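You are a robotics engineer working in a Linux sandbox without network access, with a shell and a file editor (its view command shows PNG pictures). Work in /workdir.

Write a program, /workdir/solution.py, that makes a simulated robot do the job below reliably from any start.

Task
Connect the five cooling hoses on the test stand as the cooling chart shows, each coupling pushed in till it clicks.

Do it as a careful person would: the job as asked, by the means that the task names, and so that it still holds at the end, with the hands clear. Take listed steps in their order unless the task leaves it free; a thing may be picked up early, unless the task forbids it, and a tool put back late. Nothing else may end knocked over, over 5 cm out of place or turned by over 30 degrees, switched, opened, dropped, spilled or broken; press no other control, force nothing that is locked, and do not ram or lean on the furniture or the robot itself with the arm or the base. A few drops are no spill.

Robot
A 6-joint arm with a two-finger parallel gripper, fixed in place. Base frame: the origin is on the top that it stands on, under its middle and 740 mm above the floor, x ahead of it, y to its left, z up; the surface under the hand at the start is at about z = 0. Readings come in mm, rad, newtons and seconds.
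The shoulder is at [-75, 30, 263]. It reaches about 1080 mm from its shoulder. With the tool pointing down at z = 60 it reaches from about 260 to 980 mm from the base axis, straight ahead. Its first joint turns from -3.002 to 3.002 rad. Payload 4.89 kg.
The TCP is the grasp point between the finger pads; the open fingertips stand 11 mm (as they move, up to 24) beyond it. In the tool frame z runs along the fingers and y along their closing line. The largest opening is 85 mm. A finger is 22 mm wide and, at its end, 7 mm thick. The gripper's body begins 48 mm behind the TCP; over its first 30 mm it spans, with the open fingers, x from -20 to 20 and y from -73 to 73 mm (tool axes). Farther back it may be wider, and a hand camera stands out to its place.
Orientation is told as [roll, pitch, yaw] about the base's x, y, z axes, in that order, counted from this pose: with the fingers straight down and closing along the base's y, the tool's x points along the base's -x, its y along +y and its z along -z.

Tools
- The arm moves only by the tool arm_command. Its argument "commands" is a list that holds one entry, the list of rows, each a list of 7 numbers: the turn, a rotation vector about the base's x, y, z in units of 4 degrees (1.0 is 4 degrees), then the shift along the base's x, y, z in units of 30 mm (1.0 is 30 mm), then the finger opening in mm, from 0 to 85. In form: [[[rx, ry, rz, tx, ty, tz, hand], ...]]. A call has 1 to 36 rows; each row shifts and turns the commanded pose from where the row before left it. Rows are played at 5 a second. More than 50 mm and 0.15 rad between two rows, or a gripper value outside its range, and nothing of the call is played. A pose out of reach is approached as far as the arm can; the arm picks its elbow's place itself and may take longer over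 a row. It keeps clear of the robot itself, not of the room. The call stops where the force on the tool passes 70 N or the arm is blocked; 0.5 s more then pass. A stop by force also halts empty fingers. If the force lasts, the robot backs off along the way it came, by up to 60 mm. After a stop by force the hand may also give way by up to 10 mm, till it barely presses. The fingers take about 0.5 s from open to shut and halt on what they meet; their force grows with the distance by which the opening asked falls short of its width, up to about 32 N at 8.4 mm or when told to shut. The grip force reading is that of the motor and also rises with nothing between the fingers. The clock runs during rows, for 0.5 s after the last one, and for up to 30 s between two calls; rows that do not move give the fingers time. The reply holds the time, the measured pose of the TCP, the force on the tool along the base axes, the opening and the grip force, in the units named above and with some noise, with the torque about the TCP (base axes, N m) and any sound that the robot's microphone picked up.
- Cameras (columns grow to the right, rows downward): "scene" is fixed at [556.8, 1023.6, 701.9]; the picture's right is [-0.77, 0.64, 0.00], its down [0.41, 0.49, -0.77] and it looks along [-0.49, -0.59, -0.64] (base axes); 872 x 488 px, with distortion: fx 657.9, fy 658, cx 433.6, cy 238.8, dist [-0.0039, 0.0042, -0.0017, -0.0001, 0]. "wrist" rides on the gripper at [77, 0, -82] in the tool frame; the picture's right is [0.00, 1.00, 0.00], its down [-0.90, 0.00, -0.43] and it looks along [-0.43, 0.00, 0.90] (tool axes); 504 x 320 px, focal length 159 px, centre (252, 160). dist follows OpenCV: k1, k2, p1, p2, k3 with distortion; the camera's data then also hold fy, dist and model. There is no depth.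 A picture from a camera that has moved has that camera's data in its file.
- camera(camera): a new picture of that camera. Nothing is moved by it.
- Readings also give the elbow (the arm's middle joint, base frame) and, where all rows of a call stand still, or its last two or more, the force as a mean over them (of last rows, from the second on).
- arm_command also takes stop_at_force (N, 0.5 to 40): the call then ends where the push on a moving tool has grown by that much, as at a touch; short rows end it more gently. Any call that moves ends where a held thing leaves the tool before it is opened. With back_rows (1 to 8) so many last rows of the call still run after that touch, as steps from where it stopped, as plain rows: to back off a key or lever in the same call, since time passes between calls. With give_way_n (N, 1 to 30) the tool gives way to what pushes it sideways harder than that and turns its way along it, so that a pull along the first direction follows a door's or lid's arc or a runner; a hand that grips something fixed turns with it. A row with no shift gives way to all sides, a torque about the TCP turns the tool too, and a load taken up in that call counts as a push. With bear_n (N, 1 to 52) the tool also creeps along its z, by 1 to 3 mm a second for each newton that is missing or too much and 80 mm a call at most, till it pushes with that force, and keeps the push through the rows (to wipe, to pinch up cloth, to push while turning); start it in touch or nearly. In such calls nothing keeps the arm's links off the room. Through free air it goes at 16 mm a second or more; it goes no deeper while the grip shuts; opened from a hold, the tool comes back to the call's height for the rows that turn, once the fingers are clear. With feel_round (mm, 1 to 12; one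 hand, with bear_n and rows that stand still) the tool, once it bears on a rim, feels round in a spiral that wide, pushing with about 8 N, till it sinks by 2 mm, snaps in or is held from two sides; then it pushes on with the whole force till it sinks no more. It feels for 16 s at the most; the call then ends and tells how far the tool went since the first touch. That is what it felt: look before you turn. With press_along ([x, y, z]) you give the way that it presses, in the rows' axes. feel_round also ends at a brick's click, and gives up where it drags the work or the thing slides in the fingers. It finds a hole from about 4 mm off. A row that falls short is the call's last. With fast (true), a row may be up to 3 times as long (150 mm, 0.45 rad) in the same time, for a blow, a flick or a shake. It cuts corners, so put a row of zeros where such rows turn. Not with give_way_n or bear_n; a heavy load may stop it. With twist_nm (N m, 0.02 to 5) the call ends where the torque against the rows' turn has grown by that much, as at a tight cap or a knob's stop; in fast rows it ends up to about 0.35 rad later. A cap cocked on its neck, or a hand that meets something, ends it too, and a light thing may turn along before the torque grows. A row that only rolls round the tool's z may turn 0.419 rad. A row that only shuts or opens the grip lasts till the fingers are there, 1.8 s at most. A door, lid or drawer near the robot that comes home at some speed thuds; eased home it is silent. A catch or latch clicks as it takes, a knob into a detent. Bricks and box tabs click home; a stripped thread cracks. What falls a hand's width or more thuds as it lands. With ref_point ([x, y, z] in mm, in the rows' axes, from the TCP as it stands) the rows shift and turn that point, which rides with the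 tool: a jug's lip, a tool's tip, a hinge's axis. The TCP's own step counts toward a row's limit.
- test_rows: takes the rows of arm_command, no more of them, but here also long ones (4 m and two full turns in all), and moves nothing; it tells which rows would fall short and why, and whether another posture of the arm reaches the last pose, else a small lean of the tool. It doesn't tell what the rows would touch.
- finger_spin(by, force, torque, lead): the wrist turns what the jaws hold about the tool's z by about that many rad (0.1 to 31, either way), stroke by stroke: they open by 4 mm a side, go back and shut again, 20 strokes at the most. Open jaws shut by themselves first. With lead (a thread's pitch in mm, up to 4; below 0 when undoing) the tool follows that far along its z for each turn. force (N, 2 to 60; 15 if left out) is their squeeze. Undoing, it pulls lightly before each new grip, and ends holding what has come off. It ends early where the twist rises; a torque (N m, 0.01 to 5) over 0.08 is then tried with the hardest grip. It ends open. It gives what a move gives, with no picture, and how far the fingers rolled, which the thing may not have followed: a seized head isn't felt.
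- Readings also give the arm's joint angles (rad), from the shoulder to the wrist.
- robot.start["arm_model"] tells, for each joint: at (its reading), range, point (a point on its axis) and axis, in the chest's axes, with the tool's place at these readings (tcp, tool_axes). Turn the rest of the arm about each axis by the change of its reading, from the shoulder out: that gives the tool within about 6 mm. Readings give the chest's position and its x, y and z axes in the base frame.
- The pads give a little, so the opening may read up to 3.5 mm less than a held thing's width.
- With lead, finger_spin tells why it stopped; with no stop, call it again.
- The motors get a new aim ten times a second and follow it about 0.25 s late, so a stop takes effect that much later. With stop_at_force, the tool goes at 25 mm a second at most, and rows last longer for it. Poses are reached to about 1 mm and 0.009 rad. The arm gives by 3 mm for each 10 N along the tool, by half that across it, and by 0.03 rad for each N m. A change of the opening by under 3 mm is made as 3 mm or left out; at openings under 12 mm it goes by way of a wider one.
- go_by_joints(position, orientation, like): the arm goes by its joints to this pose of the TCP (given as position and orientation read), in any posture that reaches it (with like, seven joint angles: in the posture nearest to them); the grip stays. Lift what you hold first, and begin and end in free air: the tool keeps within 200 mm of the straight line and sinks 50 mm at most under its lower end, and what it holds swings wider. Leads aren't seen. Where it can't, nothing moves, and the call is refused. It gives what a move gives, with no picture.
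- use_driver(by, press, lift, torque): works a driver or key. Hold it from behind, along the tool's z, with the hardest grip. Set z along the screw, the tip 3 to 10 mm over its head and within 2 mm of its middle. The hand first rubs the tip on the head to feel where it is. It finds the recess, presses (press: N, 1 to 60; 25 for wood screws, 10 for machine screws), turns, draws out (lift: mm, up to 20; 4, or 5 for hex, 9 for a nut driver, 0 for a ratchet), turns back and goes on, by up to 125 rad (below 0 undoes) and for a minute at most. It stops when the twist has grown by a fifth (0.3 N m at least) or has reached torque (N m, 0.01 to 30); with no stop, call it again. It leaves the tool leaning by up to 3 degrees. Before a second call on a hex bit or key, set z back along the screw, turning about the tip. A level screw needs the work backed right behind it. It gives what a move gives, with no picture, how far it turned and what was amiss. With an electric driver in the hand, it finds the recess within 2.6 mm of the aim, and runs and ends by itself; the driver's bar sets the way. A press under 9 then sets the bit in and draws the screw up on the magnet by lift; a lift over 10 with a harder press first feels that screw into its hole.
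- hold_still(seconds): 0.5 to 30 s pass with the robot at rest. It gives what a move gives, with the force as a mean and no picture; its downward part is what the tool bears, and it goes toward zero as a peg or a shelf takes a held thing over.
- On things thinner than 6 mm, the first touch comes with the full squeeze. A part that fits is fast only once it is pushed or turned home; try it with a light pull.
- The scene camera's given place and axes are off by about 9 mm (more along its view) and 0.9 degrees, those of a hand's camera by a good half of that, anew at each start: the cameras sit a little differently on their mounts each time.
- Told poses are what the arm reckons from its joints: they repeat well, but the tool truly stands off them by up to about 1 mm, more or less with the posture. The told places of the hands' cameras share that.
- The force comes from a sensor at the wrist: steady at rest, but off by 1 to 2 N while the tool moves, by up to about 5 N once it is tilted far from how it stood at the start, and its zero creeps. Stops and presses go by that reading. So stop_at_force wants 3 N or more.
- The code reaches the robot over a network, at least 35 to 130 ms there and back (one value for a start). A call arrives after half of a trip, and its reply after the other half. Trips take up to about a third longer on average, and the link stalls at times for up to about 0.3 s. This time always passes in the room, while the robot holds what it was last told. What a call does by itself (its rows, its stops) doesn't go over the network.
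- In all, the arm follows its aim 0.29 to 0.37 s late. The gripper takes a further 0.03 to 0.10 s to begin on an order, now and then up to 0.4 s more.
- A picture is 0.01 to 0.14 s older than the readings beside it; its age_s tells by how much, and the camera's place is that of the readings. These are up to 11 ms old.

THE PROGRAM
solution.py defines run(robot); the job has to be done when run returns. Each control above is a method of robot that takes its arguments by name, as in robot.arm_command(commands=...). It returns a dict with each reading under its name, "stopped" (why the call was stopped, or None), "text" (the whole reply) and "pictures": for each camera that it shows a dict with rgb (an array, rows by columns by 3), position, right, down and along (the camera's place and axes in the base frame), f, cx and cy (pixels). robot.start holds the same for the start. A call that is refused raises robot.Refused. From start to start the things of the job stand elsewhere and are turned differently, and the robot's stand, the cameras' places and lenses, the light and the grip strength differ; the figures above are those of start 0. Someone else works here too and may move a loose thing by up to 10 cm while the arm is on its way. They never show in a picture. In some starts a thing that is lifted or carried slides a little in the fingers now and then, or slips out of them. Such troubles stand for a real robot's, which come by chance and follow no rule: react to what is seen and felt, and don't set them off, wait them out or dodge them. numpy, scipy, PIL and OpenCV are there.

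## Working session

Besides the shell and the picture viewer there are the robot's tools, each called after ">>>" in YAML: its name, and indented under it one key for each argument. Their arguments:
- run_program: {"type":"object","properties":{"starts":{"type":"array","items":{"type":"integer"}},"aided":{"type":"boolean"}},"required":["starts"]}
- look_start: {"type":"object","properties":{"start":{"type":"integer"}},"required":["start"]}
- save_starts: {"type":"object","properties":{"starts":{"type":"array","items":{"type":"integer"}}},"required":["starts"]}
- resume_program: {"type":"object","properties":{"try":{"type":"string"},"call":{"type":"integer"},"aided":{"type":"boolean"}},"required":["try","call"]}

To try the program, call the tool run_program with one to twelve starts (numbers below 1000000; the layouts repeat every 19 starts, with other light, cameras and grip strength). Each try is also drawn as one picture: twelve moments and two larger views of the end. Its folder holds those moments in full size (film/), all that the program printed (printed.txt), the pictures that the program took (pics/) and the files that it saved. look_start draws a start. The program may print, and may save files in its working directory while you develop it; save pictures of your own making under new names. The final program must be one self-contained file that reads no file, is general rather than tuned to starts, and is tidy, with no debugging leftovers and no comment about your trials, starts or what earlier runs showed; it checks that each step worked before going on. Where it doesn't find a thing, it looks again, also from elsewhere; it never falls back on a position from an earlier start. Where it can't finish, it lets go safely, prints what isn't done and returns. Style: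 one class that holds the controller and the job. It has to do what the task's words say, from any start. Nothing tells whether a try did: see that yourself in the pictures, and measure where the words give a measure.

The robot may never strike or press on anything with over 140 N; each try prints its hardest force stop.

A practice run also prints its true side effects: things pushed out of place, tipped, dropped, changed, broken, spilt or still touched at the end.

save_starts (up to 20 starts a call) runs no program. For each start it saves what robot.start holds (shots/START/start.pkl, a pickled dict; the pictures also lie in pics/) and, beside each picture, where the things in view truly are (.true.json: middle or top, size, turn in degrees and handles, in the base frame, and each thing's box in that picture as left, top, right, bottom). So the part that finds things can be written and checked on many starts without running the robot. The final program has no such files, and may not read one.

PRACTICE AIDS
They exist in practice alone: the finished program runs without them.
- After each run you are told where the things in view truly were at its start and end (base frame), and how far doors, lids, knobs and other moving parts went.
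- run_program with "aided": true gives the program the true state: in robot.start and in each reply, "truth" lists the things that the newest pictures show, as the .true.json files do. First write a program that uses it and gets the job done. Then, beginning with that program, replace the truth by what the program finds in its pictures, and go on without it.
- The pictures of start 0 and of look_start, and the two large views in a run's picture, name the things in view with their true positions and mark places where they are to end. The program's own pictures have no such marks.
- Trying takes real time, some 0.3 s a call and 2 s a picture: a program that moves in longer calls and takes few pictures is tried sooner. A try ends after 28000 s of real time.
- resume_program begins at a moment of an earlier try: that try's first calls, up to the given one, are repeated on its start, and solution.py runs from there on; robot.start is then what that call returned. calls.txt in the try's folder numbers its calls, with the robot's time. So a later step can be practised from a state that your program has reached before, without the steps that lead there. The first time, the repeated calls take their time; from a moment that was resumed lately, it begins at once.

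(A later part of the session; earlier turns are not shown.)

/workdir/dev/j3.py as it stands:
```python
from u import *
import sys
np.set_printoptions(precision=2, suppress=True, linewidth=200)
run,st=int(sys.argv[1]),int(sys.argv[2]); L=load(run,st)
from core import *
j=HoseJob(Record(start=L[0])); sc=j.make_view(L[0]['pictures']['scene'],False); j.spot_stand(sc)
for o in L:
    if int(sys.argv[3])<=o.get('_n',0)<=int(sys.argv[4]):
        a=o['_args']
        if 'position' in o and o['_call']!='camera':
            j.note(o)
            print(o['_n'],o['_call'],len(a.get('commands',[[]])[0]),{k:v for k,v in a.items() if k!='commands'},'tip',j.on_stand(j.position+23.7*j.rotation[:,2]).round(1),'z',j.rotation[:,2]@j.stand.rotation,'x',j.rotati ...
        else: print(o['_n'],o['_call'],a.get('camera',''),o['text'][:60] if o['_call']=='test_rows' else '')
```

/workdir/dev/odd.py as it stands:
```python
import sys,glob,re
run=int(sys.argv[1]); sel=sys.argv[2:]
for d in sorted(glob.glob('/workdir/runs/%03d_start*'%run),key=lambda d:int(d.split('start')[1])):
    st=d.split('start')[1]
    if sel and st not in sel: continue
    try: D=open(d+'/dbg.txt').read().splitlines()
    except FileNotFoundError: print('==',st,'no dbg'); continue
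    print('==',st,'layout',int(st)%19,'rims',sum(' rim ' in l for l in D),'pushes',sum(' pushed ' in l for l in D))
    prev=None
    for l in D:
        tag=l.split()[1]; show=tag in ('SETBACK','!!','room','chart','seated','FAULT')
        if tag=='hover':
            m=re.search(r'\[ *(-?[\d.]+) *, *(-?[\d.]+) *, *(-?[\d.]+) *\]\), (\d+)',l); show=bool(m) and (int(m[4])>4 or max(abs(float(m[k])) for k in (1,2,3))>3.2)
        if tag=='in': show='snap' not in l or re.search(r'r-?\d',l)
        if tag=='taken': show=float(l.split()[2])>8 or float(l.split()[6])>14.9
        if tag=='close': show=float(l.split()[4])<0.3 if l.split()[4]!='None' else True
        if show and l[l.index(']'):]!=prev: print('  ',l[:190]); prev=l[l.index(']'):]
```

View /workdir/runs/017_start101/film.png

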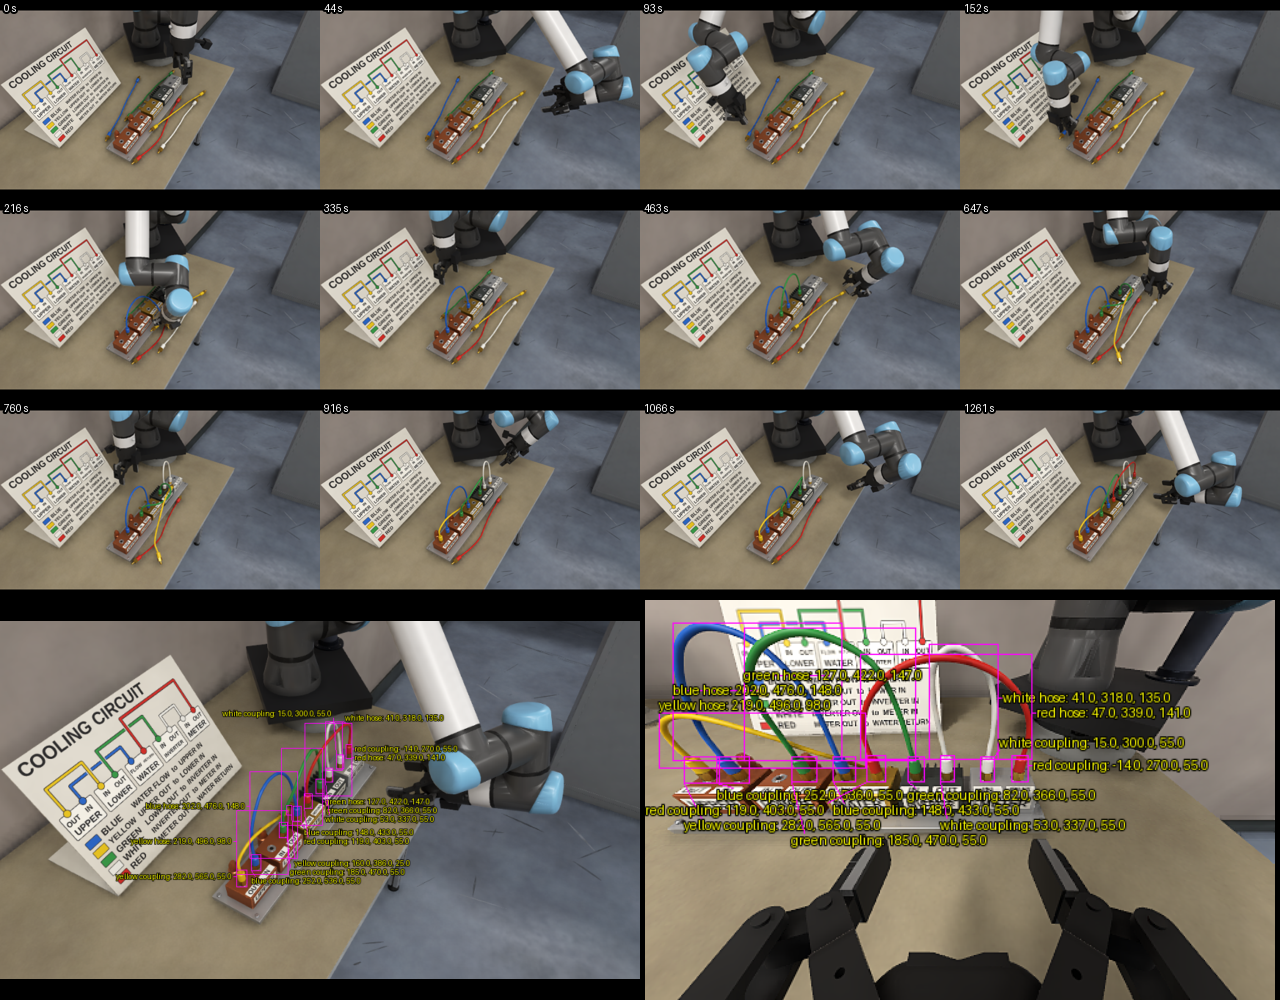

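```bash
cd /workdir; export PYTHONPATH=dev:$PYTHONPATH; sed -i "s/    if tag=='close': show=.*/    if tag=='close': show=float(l.split()[3])<0.4/" dev/odd.py; python3 dev/odd.py 017 75 114 127 72 65 | cut -c1-250 | head -60; grep -v clock runs/017_start101/dbg.txt | cut -c1-200 | sed -n '/^.352/,/^.430/p;/^.579/,$p' | head -70; python3 dev/j3.py 017 101 428 431
```

```text
== 65 layout 8 rims 2 pushes 0
   [4|5] room [423.55 -27.07  -0.15] 9.65 
   [393|512] SETBACK the white coupling slipped out of the fingers 
== 72 layout 15 rims 0 pushes 0
   [298|390] SETBACK the red coupling slipped out of the fingers 
   [371] !! stopped in row 6: the held thing left the tool; the commanded pose is now the measured one
   [372|475] SETBACK the yellow coupling slipped out of the fingers 
== 75 layout 18 rims 14 pushes 4
   [111|153] hover 14.4 ('err', ([-0.2,  2.5, -0.6]), 10)
   [143|193] in 3.59 4.0/7 6.1/8 6.1/13 6.4/21 7.1/27 7.7/26r3 8.1/26r6 8.5/27r9 9.3/28r4 14.4/10 [ 0.1  2.7 10.2] heard: snap 14.0 
   [264|388] SETBACK the red coupling slipped out of the fingers 
   [265] !! stopped in row 8: the force on the tool passed its limit at 75 N (the readings are from after the stop); the commanded pose is now the measured one
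   [692|1058] hover 14.4 ('err', ([0.8, 7.3, 0.4]), 27)
   [758|1138] in 5.42 7.0/2 8.2/6 9.4/8 11.1/9 11.4/15 11.8/22 12.4/26 12.7/27 13.5/27 14.1/26 15.3/25 16.7/23 18.7/20r-3 21.8/16r-3 [ 0.1 -7.  16.3]  14.0 
   [766|1148] in 8.07 10.1/0 12.3/0 14.4/0 16.3/0 [ 0.1 -0.1  0. ]  14.0 
   [770|1152] SETBACK the green coupling did not click into LOWER OUT 
== 114 layout 0 rims 12 pushes 3
   [150|194] hover 14.0 ('err', ([-0.4,  6.5, -1.6]), 26)
   [212|267] SETBACK the green coupling did not click into INVERTER IN 
== 127 layout 13 rims 1 pushes 0
   [4|5] room [390.95  -0.28   0.21] -58.25 
   [11|12] chart held 2.7 [-1.7 -1.7 -3.6] [50.    0.44 -0.28] 
   [13|18] chart slid 3.2 [-2.6 -1.5 -3.6] [-0.25 -1.58 -0.89] 
   [18|26] room [441.36   1.16  -0.07] 21.93 
   [517|655] chart back [54.15 -5.18  6.02] 71.38 
   [520|659] chart back [54.65 -4.68  6.02] 71.53 
   [523|663] chart back [54.65 -4.18  6.02] 71.5 
   [526|666] chart back [54.15 -4.18  6.02] 71.0 
[352|493] hover 13.9 ('err', ([-1. , -2.9, -0.5]), 10)
[356|500] rim -0.25 ['-0.3/7', '-0.2/16'] 
[361|506] rim -0.21 ['-0.1/8', '-0.2/16'] 
[366|512] rim 0.04 ['0.1/8', '0.2/17'] 
[371|517] rim -0.27 ['-0.2/9', '-0.2/17'] 
[376|523] rim 0.27 ['0.3/8', '0.4/16'] 
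[381|529] rim -0.18 ['-0.2/9', '-0.2/16'] 
[386|535] rim -0.28 ['-0.3/9', '-0.3/17'] 
[405|554] in 3.05 3.1/8 5.6/8 5.5/13 6.0/19 6.9/24 7.3/26 7.5/27 7.8/29 7.9/29 7.9/30 8.0/30 8.1/30 11.4/22r-9 11.3/27r-9 11.3/31r-9 11.3/31r-9 [-1.8  2.5 30.7]  13.9 
[411|562] rim 1.65 ['1.7/9', '1.7/16'] 
[416|568] rim 1.53 ['1.6/9', '1.6/16'] 
[421|574] rim 1.47 ['1.4/7', '1.4/14'] 
[426|580] rim 1.97 ['2.2/8', '2.2/16'] 
[430|582] SETBACK the yellow coupling did not click into LOWER IN 
[579|779] taken 0.34 32 80.0 8.0 4.8 0.0 
[580|779] SETBACK the fingers did not close on the yellow coupling alone 
[619|815] ends y0.60@253,-60,122 r0.60@-7,-78,7 y0.57@37,-127,25 r0.54@326,-68,7 1.23 ('yellow', ([  37., -128.,   25.]), 'grasp') 
[628|834] close yellow 0.63 [0.75 0.8  0.87] tilt 46 ('err', ([-0.3,  1.8,  0.1]), 50)
[633|840] taken 1.2 32 80.0 8.0 13.9 0.0 
[638|854] hover 13.9 ('err', ([0.4, 0.8, 1.5]), 2)
[647|866] in 2.45 3.3/5 4.6/8 6.7/5 7.6/8 8.4/12 9.0/16 13.5/10 [ 0.5 -1.  10.1] heard: snap 13.9 
[692|911] ends  inf None 
[693|911] SETBACK found no coupling that can be taken 
[738|963] ends  inf None 
[739|963] SETBACK found no coupling that can be taken 
[784|1012] ends  inf None 
[785|1012] SETBACK found no coupling that can be taken 
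[827|1061] ends  inf None 
[828|1061] SETBACK found no coupling that can be taken 
[870|1107] ends  inf None 
[871|1107] SETBACK found no coupling that can be taken 
[887|1121] ends r0.64@325,-69,7 r0.58@-6,-79,7 6.71 ('red', ([326., -70.,   7.]), 'push') 
[893|1145] pushed red 0.0 [11.2  -8.6   3.24] 
[908|1159] ends r0.68@327,-81,7 r0.59@-8,-87,7 3.77 ('red', ([ -9., -87.,   7.]), 'grasp') 
[917|1174] close red 0.72 [0.88 0.76 0.86] tilt 87 ('err', ([ 0.2,  0.6, -0.5]), 90)
[922|1181] taken 4.05 26 86.0 2.2 14.4 0.0 
[927|1197] hover 13.9 ('err', ([-1.2, -0.3, -0.5]), 1)
[936|1208] in 0.38 1.3/4 3.1/6 5.7/4 6.5/9 7.2/13 8.1/17 11.8/10 [ 1.6 -1.8 10. ] heard: snap 13.9 
[950|1219] ends r0.63@354,-110,35 1.02 ('red', ([ 354., -110.,   35.]), 'grasp') 
[959|1228] close red 0.61 [0.88 0.75 0.86] tilt 12 ('err', ([-1.3, -0.6,  0.6]), 15)
[964|1233] taken 1.0 32 74.0 8.0 14.4 0.0 
[968|1240] hover 13.9 ('err', ([-0.5,  0.1,  0.5]), 2)
[977|1251] in 1.36 2.4/5 4.1/6 6.7/4 7.6/9 8.3/13 9.3/18 13.2/11 [ 0.7 -0.2 11. ] heard: snap 13.9 
428 arm_command 3 {} tip [ 93.4 -63.7 128.8] z [-0.15  0.99 -0.07] x [-0.01  0.07  1.  ] F [-0.   3.  -2.1] w 13.9 None
429 test_rows  every row is in reach
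430 camera scene 
431 arm_command 36 {} tip [ 147.6 -164.4  296.4] z [-0.07  0.   -1.  ] x [ 1.    0.01 -0.07] F [-0.6  0.9 -0.6] w 13.9 None
```

```bash
cd /workdir && ls && wc -l src/*.py && cat build.sh && cat src/00_head.py
```

```text
build.sh
dev
pics
runs
shots
solution.py
src
start0
v
   197 src/00_head.py
   320 src/10_arm.py
   238 src/20_see.py
   116 src/25_chart.py
   342 src/30_find.py
   436 src/40_hand.py
   165 src/90_job.py
  1814 total
#!/bin/bash
cd /workdir
cat src/*.py > dev/core.py
if [ "$1" = final ]; then grep -v '#DBG' dev/core.py > solution.py; else cat dev/core.py dev/wrap.py > solution.py; fi
python3 -m py_compile solution.py && rm -rf __pycache__
"""Plugs the five cooling hoses into the test stand as its chart shows.

Lengths are in mm and angles in rad. A pose is a pair (position, rotation) of the TCP in the base frame. The stand
frame has s along the row of ports, t across it toward the chart and z up; its origin lies under the first port.
"""
import re
from itertools import chain, islice, product, takewhile
from types import SimpleNamespace as Record

import cv2
import numpy as np
from scipy import ndimage, optimize, sparse, spatial
from scipy.spatial.transform import Rotation

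UP = np.array([0.0, 0.0, 1.0])
TOOL_DOWN = np.diag([-1.0, 1.0, -1.0])
WIDE = 85.0

# The stand: five blocks with two upright ports each, on a plate. Boxes are (s0, s1, t0, t1, z0, z1).
PORT_S = np.array([94.0 * (k // 2) + 42.0 * (k % 2) for k in range(10)])
PORT_Z = 45.5
PORT_NAMES = ("UPPER OUT", "UPPER IN", "LOWER IN", "LOWER OUT", "WATER FLOW", "WATER RETURN",
              "INVERTER IN", "INVERTER OUT", "METER IN", "METER OUT")
BLOCK_RGB = ((170, 80, 45), (170, 80, 45), (165, 125, 45), (60, 64, 62), (160, 160, 160))
STAND_BOXES = ([(-36, 454, -60, 50, 0, 10)] + [(s - 21, s + 63, -33, 25, 10, 45) for s in PORT_S[::2]]
               + [(12, 30, 25, 45, 10, 62), (106, 124, 25, 45, 10, 62), (182, 236, 25, 46, 18, 34),
                  (265, 341, 25, 43, 10, 43)])
WARM_PARTS = (1, 2, 3, 6, 7, 8)

# The chart: a leaning board whose diagram has one coloured dot for each port, in the order of the stand.
CHART_SIZE = (420.0, 300.0)
CHART_BOX = (-216, 216, -4, 309, -4, 0)
CHART_LEAN = np.radians(60)
CHART_MIDDLE = np.array([[0.0, 130.0]])
CHART_DOTS = np.column_stack([(PORT_S - PORT_S.mean()) * 0.857, np.full(10, 181.0)])
CHART_KEYS = np.array([(-178.0, v) for v in (110, 88, 66, 44, 21)])

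# The robot's own mounting plate, foot, camera post and column, as boxes in the base frame, and where the post stands.
MOUNT_BOXES = ((-120, 150, -215, 125, 70, 100), (-85, 85, -85, 85, 0, 70), (-110, -55, -195, -140, 100, 700))
COLUMN_BOX = (-15, 135, -75, 75, 100, 330)
POST = (-82.0, -167.0)

# The upper arm and the housings at its ends lie beside the plane of the arm: (how far to its left, radius).
SHOULDER_BALL, UPPER_ARM, ELBOW_BALL = (158.0, 60.0), (138.0, 52.0), (147.0, 55.0)

# A coupling along its axis, from the middle of its sleeve toward its tip: (from, to, radius).
STUB, SLEEVE, NUT, STEM = (-22.0, -9.0, 3.6), (-9.0, 9.0, 7.5), (9.0, 23.0, 8.2), (23.0, 35.5, 3.5)
SEATED = 23.0
HOSE_RADIUS = 3.6
HOSE_LENGTH = {"blue": 324.0, "yellow": 274.0, "green": 324.0, "white": 254.0, "red": 324.0}
COLOURS = tuple(HOSE_LENGTH)
BRASS = len(COLOURS)

# A hose that hangs from a coupling leaning by HANG_LEAN has its free tip this far aside, and this much less than its
# length below.
HANG_LEAN, HANG_OUT, HANG_SHORT = 0.9, 130.0, 48.0

# Where a tip feels for a port's bore, in turn: (away from the hand, sideways).
POKES = ((0, 0), (2.5, 0), (-2.5, 0), (5, 0), (-5, 0), (1.2, 2.3), (1.2, -2.3), (7.5, 0), (-1.4, 2.3), (-1.4, -2.3),
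         (10, 0), (-7.5, 0))

# How a coupling that binds in its port is tilted, in turn, in degrees that bring its top toward the hand.
ROCKS = (3, 6, 9, 4, 0, -3, -6, -9, -4, 0)

# The part of the bench, in the stand frame, on which hoses are looked for, the pitch of the grid that covers it, and
# the t of the wall behind it.
BENCH = (-160, 620, -236, 340, 0, 240)
VOXEL = 4.0
WALL = 465.0

# How many setbacks one hose may have before it is left, and how many seconds the whole job may take.
PATIENCE = 7
TIME_LIMIT = 3000.0


def unit(v):
    v = np.asarray(v, float)
    return v / np.maximum(np.linalg.norm(v, axis=-1, keepdims=True), 1e-9)


def turn(vector):
    return Rotation.from_rotvec(vector).as_matrix()


def turn_between(a, b):
    return Rotation.from_matrix(b @ a.T).as_rotvec()


def axes(z, x):
    """The rotation whose z axis is z and whose x axis is as near to x as can be."""
    z = unit(z)
    x = unit(x - z * np.dot(x, z))
    return np.column_stack([x, np.cross(z, x), z])


def heading(azimuth, elevation=0.0):
    level = np.cos(elevation)
    return np.stack(np.broadcast_arrays(np.cos(azimuth) * level, np.sin(azimuth) * level, np.sin(elevation)), -1)


def shifted(pose, offset):
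    return pose[0] + offset, pose[1]


def backed_off(pose, distance):
    return shifted(pose, -distance * pose[1][:, 2])


def raised_to(pose, height):
    return shifted(pose, UP * max(height - pose[0][2], 0.0))


def ramp(value, low, high):
    return np.clip((value - low) / (high - low), 0.0, 1.0)


def lattice(*ranges):
    return np.stack(np.meshgrid(*ranges, indexing="ij"), -1).reshape(-1, len(ranges))


def box_skin(box, pitch):
    """Points on the top and the sides of a box."""
    low, high = np.array(box[::2], float), np.array(box[1::2], float)
    points = lattice(*[np.linspace(a, b, int(np.ceil((b - a) / pitch)) + 1) for a, b in zip(low, high)])
    return points[(points == high).any(1) | (points[:, :2] == low[:2]).any(1)]


def balls(points, radius):
    return np.column_stack([points, np.broadcast_to(radius, len(points))])


def within(things, centre, reach):
    return things[np.linalg.norm(things[:, :3] - centre, axis=1) < reach]


def clearance(some, others):
    """The least gap between two sets of balls."""
    gaps = spatial.distance.cdist(some[:, :3], others[:, :3]) - some[:, 3:] - others[:, 3]
    return gaps.min(initial=np.inf)


def arch(start, end, length):
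    """Points on a hose of this length that leaves two places straight up."""
    share = np.linspace(0, 1, 48)[:, None]
    for handle in range(20, 260, 6):
        points = (start + (end - start) * share ** 2 * (3 - 2 * share) + UP * handle * 3 * share * (1 - share))
        if np.linalg.norm(np.diff(points, axis=0), axis=1).sum() > length:
            break
    return points


def coupling_balls(centre, axis):
    return balls(centre + np.outer([-4, 1, 6, 11, 16, 20, 27, 32], axis), [8, 8, 8, 8.5, 8.5, 8.5, 3.5, 3.5])


class Setback(Exception):
    """A step did not work out; it may be tried again."""


class HoseJob:
    """The arm's controller and the job of connecting the hoses."""

    def __init__(self, robot):
        self.robot = robot
        self.heard = ""
        self.note(robot.start)
        self.aim = (self.position, self.rotation)
        self.came = []
        self.opening = WIDE
        self.arm = self.measure_arm(robot.start["arm_model"])
        self.pan_range = (-np.pi, np.pi)

        self.lens_fault = np.zeros(6)
        self.balance = np.ones(3, np.float32)
        camera = self.make_view(robot.start["pictures"]["wrist"])
        self.camera_on_tool = (self.rotation.T @ (camera.position - self.position), self.rotation.T @ camera.rotation)

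        self.stand = None
        self.chart = None
        self.chart_home = None
        self.edge = BENCH[2]
        self.mount = np.vstack([balls(box_skin(box, 18), 14.0) for box in MOUNT_BOXES]
                               + [balls(self.arm.shoulder - np.outer(np.arange(0, 150, 25), UP), 82.0)])
        self.fixtures = self.mount

        self.circuit = {}
        self.plugged = {}
        self.lines = {colour: np.zeros((0, 3)) for colour in COLOURS}
        self.ends = []
        self.free_end = {}
        self.held = None
        self.way_back = []
        self.working_on = []
        self.setbacks = dict.fromkeys(COLOURS, 0)
        self.pushes = dict.fromkeys(COLOURS, 0)
        self.tried = []
```

```bash
cd /workdir && cat src/10_arm.py src/25_chart.py
```

```text
    # ---------------------------------------------------------------- the arm

    def note(self, reply):
        self.position = np.array(reply["position"], float)
        self.rotation = Rotation.from_euler("xyz", reply["orientation"]).as_matrix() @ TOOL_DOWN
        self.joints = np.delete(np.array(reply["joint angles"], float), 2)
        self.force = np.array(reply["force"], float)
        self.width = float(reply["width"])
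        self.time = float(reply["time"])
        self.heard += "".join(line for line in reply["text"].splitlines() if line.startswith("heard"))

    def measure_arm(self, model):
        point, axis = np.array(model["point"], float), np.array(model["axis"], float)
        left = axis[1]
        reach = abs(np.dot(np.array(model["tcp"]) - point[5], axis[6]))
        centre = np.array(model["tcp"]) - axis[6] * reach
        return Record(
            shoulder=point[0] + np.array(self.robot.start["chest position"], float),
            side=np.dot(centre - point[0], left),
            upper=np.linalg.norm(np.cross(point[3] - point[1], left)),
            fore=np.linalg.norm(np.cross(point[4] - point[3], left)),
            wrist=abs(np.dot(centre - point[4], axis[5])),
            hand=reach,
            limits=np.delete(np.array(model["range"], float), 2, axis=0))

    def solve(self, pose):
        """The joint angles for a pose and balls that cover the links; None if out of reach or if it meets itself."""
        position, rotation = pose
        arm, tool = self.arm, rotation[:, 2]
        centre = position - arm.hand * tool
        offset = centre - arm.shoulder
        radius = np.hypot(offset[0], offset[1])
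        if radius < arm.side + 40:
            return None
        pan = np.arctan2(offset[1], offset[0]) - np.arcsin(arm.side / radius)
        out, left = heading(pan), heading(pan + np.pi / 2)
        bend = np.arccos(np.clip(tool @ left, -1, 1))
        pitch = np.arctan2(-tool @ out, -tool[2])
        link = np.sin(pitch) * UP - np.cos(pitch) * out
        wrist = centre + arm.wrist * link
        ahead, above = (wrist - arm.shoulder) @ out, wrist[2] - arm.shoulder[2]
        cosine = (ahead ** 2 + above ** 2 - arm.upper ** 2 - arm.fore ** 2) / (2 * arm.upper * arm.fore)
        if abs(cosine) > 0.97 or np.sin(bend) < 0.2:
            return None
        elbow = np.arccos(cosine)
        lift = np.arctan2(ahead, above) - np.arctan2(arm.fore * np.sin(elbow), arm.upper + arm.fore * cosine)
        roll = np.arctan2(np.cross(link, rotation[:, 0]) @ tool, link @ rotation[:, 0])
        joints = np.array([pan, lift, elbow, (lift + elbow - pitch + 1.3) % (2 * np.pi) - 1.3, bend, roll])
        if (joints < arm.limits[:, 0] + 0.06).any() or (joints > arm.limits[:, 1] - 0.06).any():
            return None
        if bend > (2.62 if joints[3] > 0.3 else 2.35):
            return None
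        root = wrist - arm.side * left
        knee = arm.shoulder + arm.upper * (np.cos(lift) * UP + np.sin(lift) * out)
        forearm = [np.linspace(centre - 20 * link, wrist, 4), np.linspace(wrist, root - 20 * left, 4),
                   np.linspace(root + 26 * unit(root - knee), knee, 9)]
        upper = np.linspace(arm.shoulder, knee, 11)[3:] + UPPER_ARM[0] * left
        links = np.vstack([balls(np.vstack(forearm), 42.0), balls(upper, UPPER_ARM[1]),
                           balls([knee + ELBOW_BALL[0] * left], ELBOW_BALL[1])])
        if ((np.linalg.norm(links[:, :2] - POST, axis=1) < links[:, 3] + 50).any()
                or np.linalg.norm((arm.shoulder + SHOULDER_BALL[0] * left)[:2] - POST) < SHOULDER_BALL[1] + 20):
            return None
        return joints, links

    @staticmethod
    def rotation_at(joints):
        pan, lift, elbow, nod, bend, roll = joints
        return (turn(UP * pan) @ turn([0, lift + elbow - nod, 0]) @ turn([np.pi / 2 - bend, 0, 0])
                @ turn(-UP * roll) @ TOOL_DOWN)

    @staticmethod
    def hand_boxes(opening):
        """The y > 0 half of the hand as boxes (x0, x1, y0, y1, z0, z1) in the tool frame; the pad comes first."""
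        y = opening / 2
        z = -77.5 + np.sqrt(57.5 ** 2 - (y - 5.7) ** 2)
        boxes = [(-11, 11, y, y + 7, z + 6, z + 44), (-7.5, 7.5, y + 6, y + 13.5, z, z + 37.5),
                 (-13.5, 13.5, y + 1, y + 14, z - 6, z + 7), (-13.5, 13.5, y + 7, y + 31, z - 13, z + 1),
                 (-20, 20, 0, 42, -105, -50), (-37, 37, 0, 37, -280, -85), (-55, -30, 0, 17, -121, -84),
                 (62, 97, 0, 22, -118, -83), (30, 70, 0, 15, -125, -97)]
        for a, b in np.linspace((y + 25.5, z - 6.5), (58 + opening / 18, -63 - opening / 3.6), 4)[1:]:
            boxes.append((-15, 15, a - 11, a + 6, b - 7, b + 9))
        for a, b in np.linspace((y + 7.5, z), (13.2, -77.5), 4)[1:3]:
            boxes.append((-19.5, 19.5, a - 7, a + 7, b - 10, b + 10))
        return np.array(boxes, float)

    def gap(self, pose, boxes, obstacles):
        """The least distance from the hand to any of these balls; below zero they overlap."""
        local = (obstacles[:, :3] - pose[0]) @ pose[1]
        local[:, 1] = np.abs(local[:, 1])
        reach = obstacles[:, 3] + 25
        near = ((local > boxes[:, ::2].min(0) - reach[:, None]) & (local < boxes[:, 1::2].max(0) + reach[:, None]))
        near = near.all(1)
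        if not near.any():
            return 25.0
        local = local[near, None]
        out = np.maximum(boxes[:, ::2] - local, local - boxes[:, 1::2])
        distance = np.linalg.norm(np.maximum(out, 0), axis=2) + np.minimum(out.max(2), 0)
        return min(25.0, (distance.min(1) - obstacles[near, 3]).min())

    @staticmethod
    def arm_gap(links, obstacles):
        """The least distance from the obstacles to those of the arm's links that are as low as the chart's top."""
        return clearance(links[links[:, 2] - links[:, 3] < 290], obstacles)

    @staticmethod
    def heights(pose, boxes):
        """How high the lowest corner of each of the hand's boxes is over the table."""
        x, y, z = pose[1][2]
        return (pose[0][2] + np.minimum(x * boxes[:, 0], x * boxes[:, 1]) - abs(y) * boxes[:, 3]
                + np.minimum(z * boxes[:, 4], z * boxes[:, 5]))

    def passable(self, poses, margin=8.0, floor=25.0, obstacles=None, opening=None, arm_margin=6.0):
        """Whether the arm can follow these poses in one posture with room to spare."""
        obstacles = self.obstacles() if obstacles is None else obstacles
        opening = max(self.opening, 16.0) if opening is None else opening
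        boxes, before = self.hand_boxes(opening), None
        for pose in poses:
            posture = self.solve(pose)
            if posture is None or (before is not None and np.abs(posture[0] - before).max() > 0.6):
                return False
            before, links = posture
            if not self.pan_range[0] < before[0] < self.pan_range[1] or self.heights(pose, boxes).min() < floor:
                return False
            _, t, z = self.on_stand(links[:, :3]).T
            if (t + links[:, 3]).max() > WALL - 8 or (z - links[:, 3] < np.where(t > self.edge - 45, 18, 0)).any():
                return False
            if self.arm_gap(links, obstacles) < min(margin + 2, arm_margin):
                return False
            if self.gap(pose, boxes, obstacles) < margin:
                return False
        return True

    @staticmethod
    def line(start, end, step=40.0, angle=0.13, about=(0, 0, 0)):
        """Poses from start to end, along which the tool's point `about` goes straight."""
        swing = turn_between(start[1], end[1])
        a, b = start[0] + start[1] @ about, end[0] + end[1] @ about
        count = int(np.ceil(max(np.linalg.norm(b - a) / step, np.linalg.norm(swing) / angle, 1e-3)))
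        rotations = [turn(swing * k / count) @ start[1] for k in range(1, count + 1)]
        return [(a + (b - a) * k / count - r @ about, r) for k, r in enumerate(rotations, 1)]

    def polyline(self, poses, **options):
        return [pose for a, b in zip(poses, poses[1:]) for pose in self.line(a, b, **options)]

    def swing(self, start, end):
        """Poses along a straight line, turned the way that the joints take, so that none passes its limit."""
        a, b = self.solve(start), self.solve(end)
        if a is None or b is None:
            return self.line(start, end)
        count = int(np.ceil(max(np.linalg.norm(end[0] - start[0]) / 40, np.abs(b[0] - a[0]).max() / 0.12, 1)))
        shares = np.arange(1, count + 1) / count
        return [(start[0] + (end[0] - start[0]) * k, self.rotation_at(a[0] + (b[0] - a[0]) * k)) for k in shares]

    def rows(self, poses):
        """The command that takes the tool from its present aim through these poses."""
        rows = [[*np.degrees(turn_between(a[1], b[1])) / 4, *(b[0] - a[0]) / 30, self.opening]
                for a, b in zip([self.aim] + poses, poses)]
        return [np.array(rows).tolist()]

    def reachable(self, poses, later=False):
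        """Asks the robot's own controller whether it would follow these poses, from here or, later, from the first."""
        def thinned(way, count):
            return way[::-1][::int(np.ceil(len(way) / count))][::-1]

        lead = thinned(self.swing(self.aim, raised_to(poses[0], 200)), 8) if later else []
        try:
            text = self.robot.test_rows(commands=self.rows(lead + thinned(poses, 35 - len(lead))))["text"]
        except self.robot.Refused:
            return False
        short = re.search(r"short: row ([\d, ]*\d)", text)
        return "every row is in reach" in text or bool(short and int(short[1].split(",")[-1]) <= len(lead))

    def play(self, poses, **options):
        """Moves through the poses, noting the way it came; returns why the arm stopped early, or None."""
        poses = self.polyline([self.aim] + list(poses), step=48.0, angle=0.145)
        self.came = [self.aim]
        while poses:
            part, poses = poses[:36], poses[36:]
            try:
                reply = self.robot.arm_command(commands=self.rows(part), **options)
            except self.robot.Refused as refusal:
                return str(refusal)
            self.note(reply)
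            misses = [np.linalg.norm(p - self.position) + 100 * np.linalg.norm(turn_between(r, self.rotation))
                      for p, r in part]
            if reply["stopped"] or "out of reach" in reply["text"] or misses[-1] > 7 + 0.4 * np.linalg.norm(self.force):
                self.came += part[:int(np.argmin(misses))]
                self.aim = (self.position, self.rotation)
                return reply["stopped"] or "it fell short"
            self.came += part
            self.aim = part[-1]
        return None

    def move(self, poses):
        """Moves through free air; if the arm is stopped on the way, it comes back and the move fails."""
        stopped = self.play(poses)
        if stopped:
            self.play(self.came[::-1])
            raise Setback(f"a move ended early ({stopped})")
        slip, twist = self.position - self.aim[0], turn_between(self.aim[1], self.rotation)
        self.aim = (self.aim[0] + 0.3 * slip, turn(0.3 * twist) @ self.aim[1])

    def feel(self, goal, step, force):
        """Goes straight toward a pose in short rows till something is felt; returns how far short of it that was."""
        start = self.aim
        if not self.play(self.line(start, goal, step=step), stop_at_force=force):
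            return 0.0
        way = unit(goal[0] - start[0])
        self.aim = (start[0] + way * ((self.position - start[0]) @ way), goal[1])
        return float(np.linalg.norm(goal[0] - self.aim[0]))

    def set_opening(self, opening):
        self.opening = float(opening)
        self.play([self.aim])

    def clear_ways(self, start, goal, limits):
        """Ways between two poses that keep these limits: out of the one and up, across, and down into the other."""
        def exits(pose, height, sidesteps):
            asides = [pose, backed_off(pose, 60)] + [shifted(pose, 50 * heading(way)) for way in sidesteps]
            ways = [self.moving(pose, self.polyline([pose, aside, raised_to(aside, height)])) for aside in asides]
            return [way for way in ways if self.passable(way, **limits)]

        for sidesteps, height in product(([], np.arange(8) * np.pi / 4), (0, 150, 220, 300, 380, 460)):
            for leave, enter in product(exits(start, height, sidesteps), exits(goal, height, [])):
                across = self.swing(([start] + leave)[-1], ([goal] + enter)[-1])
                if self.passable(leave[-1:] + across, **limits):
                    yield self.moving(start, leave + across + enter[::-1] + [goal]) or [goal]

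    def detours(self, start, goal, limits):
        """Such ways that go by a place over the bench in front of the stand."""
        for s in (330, 210):
            stop = self.camera_pose(self.world([s, -130, 0]), 0.0, 1.3, 300)
            for there, onward in zip(self.clear_ways(start, stop, limits), self.clear_ways(stop, goal, limits)):
                yield there + onward

    def route(self, goal, but=None, margin=8.0):
        """A clear way for the hand from here to a pose, or None. Out of a tight place it may be as tight as that."""
        start, obstacles = self.aim, self.obstacles(but)
        if not self.passable([goal], margin, obstacles=obstacles):
            return None
        boxes, posture = self.hand_boxes(max(self.opening, 16.0)), self.solve(start)
        arm_room = np.inf if posture is None else self.arm_gap(posture[1], obstacles)
        limits = {"margin": min(margin, self.gap(start, boxes, obstacles) - 1), "obstacles": obstacles,
                  "floor": min(25.0, self.heights(start, boxes).min() - 1),
                  "arm_margin": 6.0 if arm_room > 15 else min(2.0, arm_room - 1)}
        ways = chain(self.clear_ways(start, goal, limits), self.detours(start, goal, limits))
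        return next(filter(self.reachable, islice(ways, 5)), None)

    @staticmethod
    def moving(start, poses):
        """Those of the poses that differ from the one before."""
        return [b for a, b in zip([start] + poses, poses)
                if np.linalg.norm(a[0] - b[0]) > 0.05 or np.abs(a[1] - b[1]).max() > 1e-3]

    def travel(self, goal, but=None, margin=8.0):
        """Brings the hand to rest at a pose if there is a clear way; tells whether there was."""
        poses = self.route(goal, but, margin)
        if poses is not None:
            self.move(poses + poses[-1:])
        return poses is not None

    # ---------------------------------------------------------------- what is in the way

    def world(self, points):
        """From the stand frame to the base frame."""
        return np.asarray(points, float) @ self.stand.rotation.T + self.stand.origin

    def on_stand(self, points):
        return (np.asarray(points, float) - self.stand.origin) @ self.stand.rotation

    def port(self, number):
        return self.world([PORT_S[number], 0, self.stand.top])

    def front(self):
        return -self.stand.rotation[:, 1]

    def chart_balls(self, place):
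        width, height = CHART_SIZE
        face = lattice(np.linspace(-width / 2, width / 2, 36), np.linspace(0, height, 26))
        return balls(self.chart_points(place, face), 7.0)

    def update_fixtures(self):
        """Covers the robot's mount, the stand and the chart with balls; an unseen chart may be anywhere behind."""
        parts = [self.mount] + [balls(self.world(box_skin(box, 6)), 0.0) for box in STAND_BOXES]
        if self.chart is None:
            parts.append(balls(self.world(box_skin((-40, 520, 150, WALL, 0, 260), 20)), 15.0))
        else:
            parts.append(self.chart_balls(self.chart))
        self.fixtures = np.vstack(parts)

    def solids(self):
        """What must not be touched: the fixtures and the couplings that are home."""
        return np.vstack([self.fixtures] + [coupling_balls(self.port(k) + UP * SEATED, -UP) for k in self.plugged])

    def loose_things(self, but=None, whole=False):
        """The hoses and loose couplings as last seen, leaving out one coupling and its hose, next to it or whole."""
        parts = [np.zeros((0, 4))]
        for colour, points in self.lines.items():
            if but is not None and colour == but.colour:
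                points = points[np.linalg.norm(points - but.centre, axis=1) > (np.inf if whole else 38)]
            parts.append(balls(points, HOSE_RADIUS))
        for end in self.ends:
            if but is None or np.linalg.norm(end.centre - but.centre) > 11:
                parts.append(coupling_balls(end.centre, end.axis))
        return np.vstack(parts)

    def arches(self, but=None):
        """Roughly where the hoses rise that have been plugged in, with a margin."""
        parts = [np.zeros((0, 4))]
        for colour, ports in self.circuit.items():
            feet = [self.port(number) + UP * (SEATED + 9) for number in ports if number in self.plugged]
            if len(feet) == 1 and colour in self.free_end and but is None:
                feet.append(self.free_end[colour] + UP * 45)
            if len(feet) == 2:
                points = arch(*feet, HOSE_LENGTH[colour] - 18)
                parts.append(balls(points, 4 + 20 * ramp(points[:, 2], 70, 150)))
        return np.vstack(parts)

    def obstacles(self, but=None):
        return np.vstack([self.solids(), self.loose_things(but), self.arches(but)])
    # ---------------------------------------------------------------- keeping the shoulder off the chart

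    def chart_views(self):
        """Pictures of the chart's face, from one direction after another."""
        self.opening = WIDE
        for choice in ((0, 35, 380), (0, 45, 420), (30, 45, 400), (-30, 45, 400), (0, 65, 400), (55, 55, 380),
                       (-55, 55, 380), (90, 65, 380), (-90, 65, 380), (120, 80, 380), (0, 85, 350)):
            middle = self.world([260, 280, 130])
            if self.chart is not None:
                middle = self.chart_points(self.chart, CHART_MIDDLE)[0]
            view = self.look(middle, [choice])
            if view is not None:
                yield view

    def find_chart(self):
        return any(self.spot_chart(view) for view in self.chart_views())

    def shoulder_gaps(self, chart, pans):
        """How far the shoulder's housing stays from the chart at these angles of the first joint."""
        width, height = CHART_SIZE
        face = self.chart_points(chart, lattice(np.linspace(-width / 2, width / 2, 43), np.linspace(150, height, 16)))
        left, radius = SHOULDER_BALL
        return np.min([spatial.distance.cdist(self.arm.shoulder + share * left * heading(pans + np.pi / 2), face).min(1)
                       for share in (0.7, 1.0)], axis=0) - radius

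    def shoulder_room(self, chart):
        """The least of those gaps while the arm works round the stand."""
        x, y, _ = (self.world(lattice([-40, 470], [-330, 120], [0])) - self.arm.shoulder).T
        pans = np.arctan2(y, x) - np.arcsin(np.minimum(self.arm.side / np.hypot(x, y), 1))
        return self.shoulder_gaps(chart, np.linspace(pans.min(), pans.max(), 60)).min()

    def mind_shoulder(self):
        """Limits the first joint to the angles that it can get to without the shoulder nearing the chart."""
        pans, now = np.linspace(-np.pi, np.pi, 361), self.joints[0]
        margin = min(18, self.shoulder_gaps(self.chart, np.array([now]))[0] - 2)
        barred = pans[self.shoulder_gaps(self.chart, pans) < margin]
        self.pan_range = (barred[barred < now].max(initial=-np.pi), barred[barred > now].min(initial=np.pi))

    def chart_grip(self, chart, height, tilt, flip):
        """The pose with the pads on both faces of the chart, at its far edge."""
        side, (across, up, normal) = self.far_side(), self.chart_axes(chart).T
        point = self.chart_points(chart, np.array([[side * (CHART_SIZE[0] / 2 - 4), height]]))[0] - 2 * normal
        return point, axes(-np.cos(tilt) * side * across - np.sin(tilt) * up, flip * up)

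    def plan_slide(self, targets):
        """The first of these places to which the hand can slide the chart, with the poses before and after, or None."""
        for target in targets:
            afterward = np.vstack([self.mount, self.chart_balls(target)])
            for grip in lattice([62, 54, 75, 95, 125], [0.64, 0.6, 0.7, 0.56, 0.52, 0.48, 0.42], [1, -1]):
                first, last = self.chart_grip(self.chart, *grip), self.chart_grip(target, *grip)
                come, leave = backed_off(first, 42), backed_off(last, 42)
                way = self.polyline([come, first, last, leave], step=20.0)
                if (self.passable([come, first], 0.0, 12.0) and self.passable([last, leave], 0.0, 12.0, afterward)
                        and self.passable(way, 0.0, 12.0, self.mount) and self.route(come, margin=0.0) is not None
                        and self.reachable(way, later=True)):
                    return target, first, last
        return None

    def slide_chart(self, targets):
        """Takes the chart by its far edge and slides it to one of these places, if the arm can."""
        self.opening = 45.0
        plan = self.plan_slide(targets)
        if plan is None or not self.travel(backed_off(plan[1], 42), margin=0.0):
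            return
        target, first, last = plan
        if self.feel(first, 5.0, 4) < 12:
            self.set_opening(0)
            self.dbg('chart held', self.width, self.force, target - self.chart, pic=True)  #DBG
            stopped = self.play(self.line(self.aim, last, step=4.0, angle=0.02), stop_at_force=25)
            if self.width > 1.5:
                left = np.linalg.norm(last[0] - self.position) / np.linalg.norm(last[0] - first[0]) if stopped else 0
                self.chart = target + min(left, 1) * (self.chart - target)
                self.update_fixtures()
            self.dbg('chart slid', self.width, self.force, self.position - last[0], pic=True)  #DBG
            self.set_opening(45)
        self.play(self.line(self.aim, backed_off(self.aim, 42), step=12.0))

    def far_side(self):
        """Which way along the stand leads away from the robot."""
        return np.sign(PORT_S.mean() - self.on_stand(self.arm.shoulder)[0])

    def make_room(self):
        """Slides the chart a little away from the robot if it stands where the shoulder has to swing."""
        for _ in range(3):
            self.mind_shoulder()
            self.find_chart()
            self.dbg('room', self.chart, self.shoulder_room(self.chart))  #DBG
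            if self.shoulder_room(self.chart) > 0:
                break
            self.mind_shoulder()
            if self.chart_home is None:
                self.chart_home = self.chart
            away, skew = self.far_side() * self.stand.rotation[:2, 0], self.chart[2] - self.stand.yaw
            targets = [self.chart + (*(distance * away), -share * skew)
                       for distance in range(20, 150, 10) for share in (0, 1, 1.4)]
            self.slide_chart([place for place in targets if self.shoulder_room(place) > 14][:9])
        self.pan_range = (-np.pi, np.pi)

    def chart_astray(self):
        """Whether the chart stands well away from where it was found."""
        if self.chart_home is None:
            return False
        self.find_chart()
        now, home = self.chart_points([self.chart, self.chart_home], CHART_MIDDLE)
        self.dbg('chart back', self.chart - self.chart_home, np.linalg.norm(now - home))  #DBG
        return np.linalg.norm(now - home) > 40

    def put_chart_back(self):
        """Slides the chart back, as far as the upper arm leaves room for it, if it had to be moved far."""
        for _ in range(3):
            if not self.chart_astray():
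                return
            self.slide_chart([self.chart + share * (self.chart_home - self.chart) for share in (0.75, 0.6, 0.9, 0.45)])
            self.mind_shoulder()
        if self.chart_astray():
            print("The chart is not back in its place.")
```

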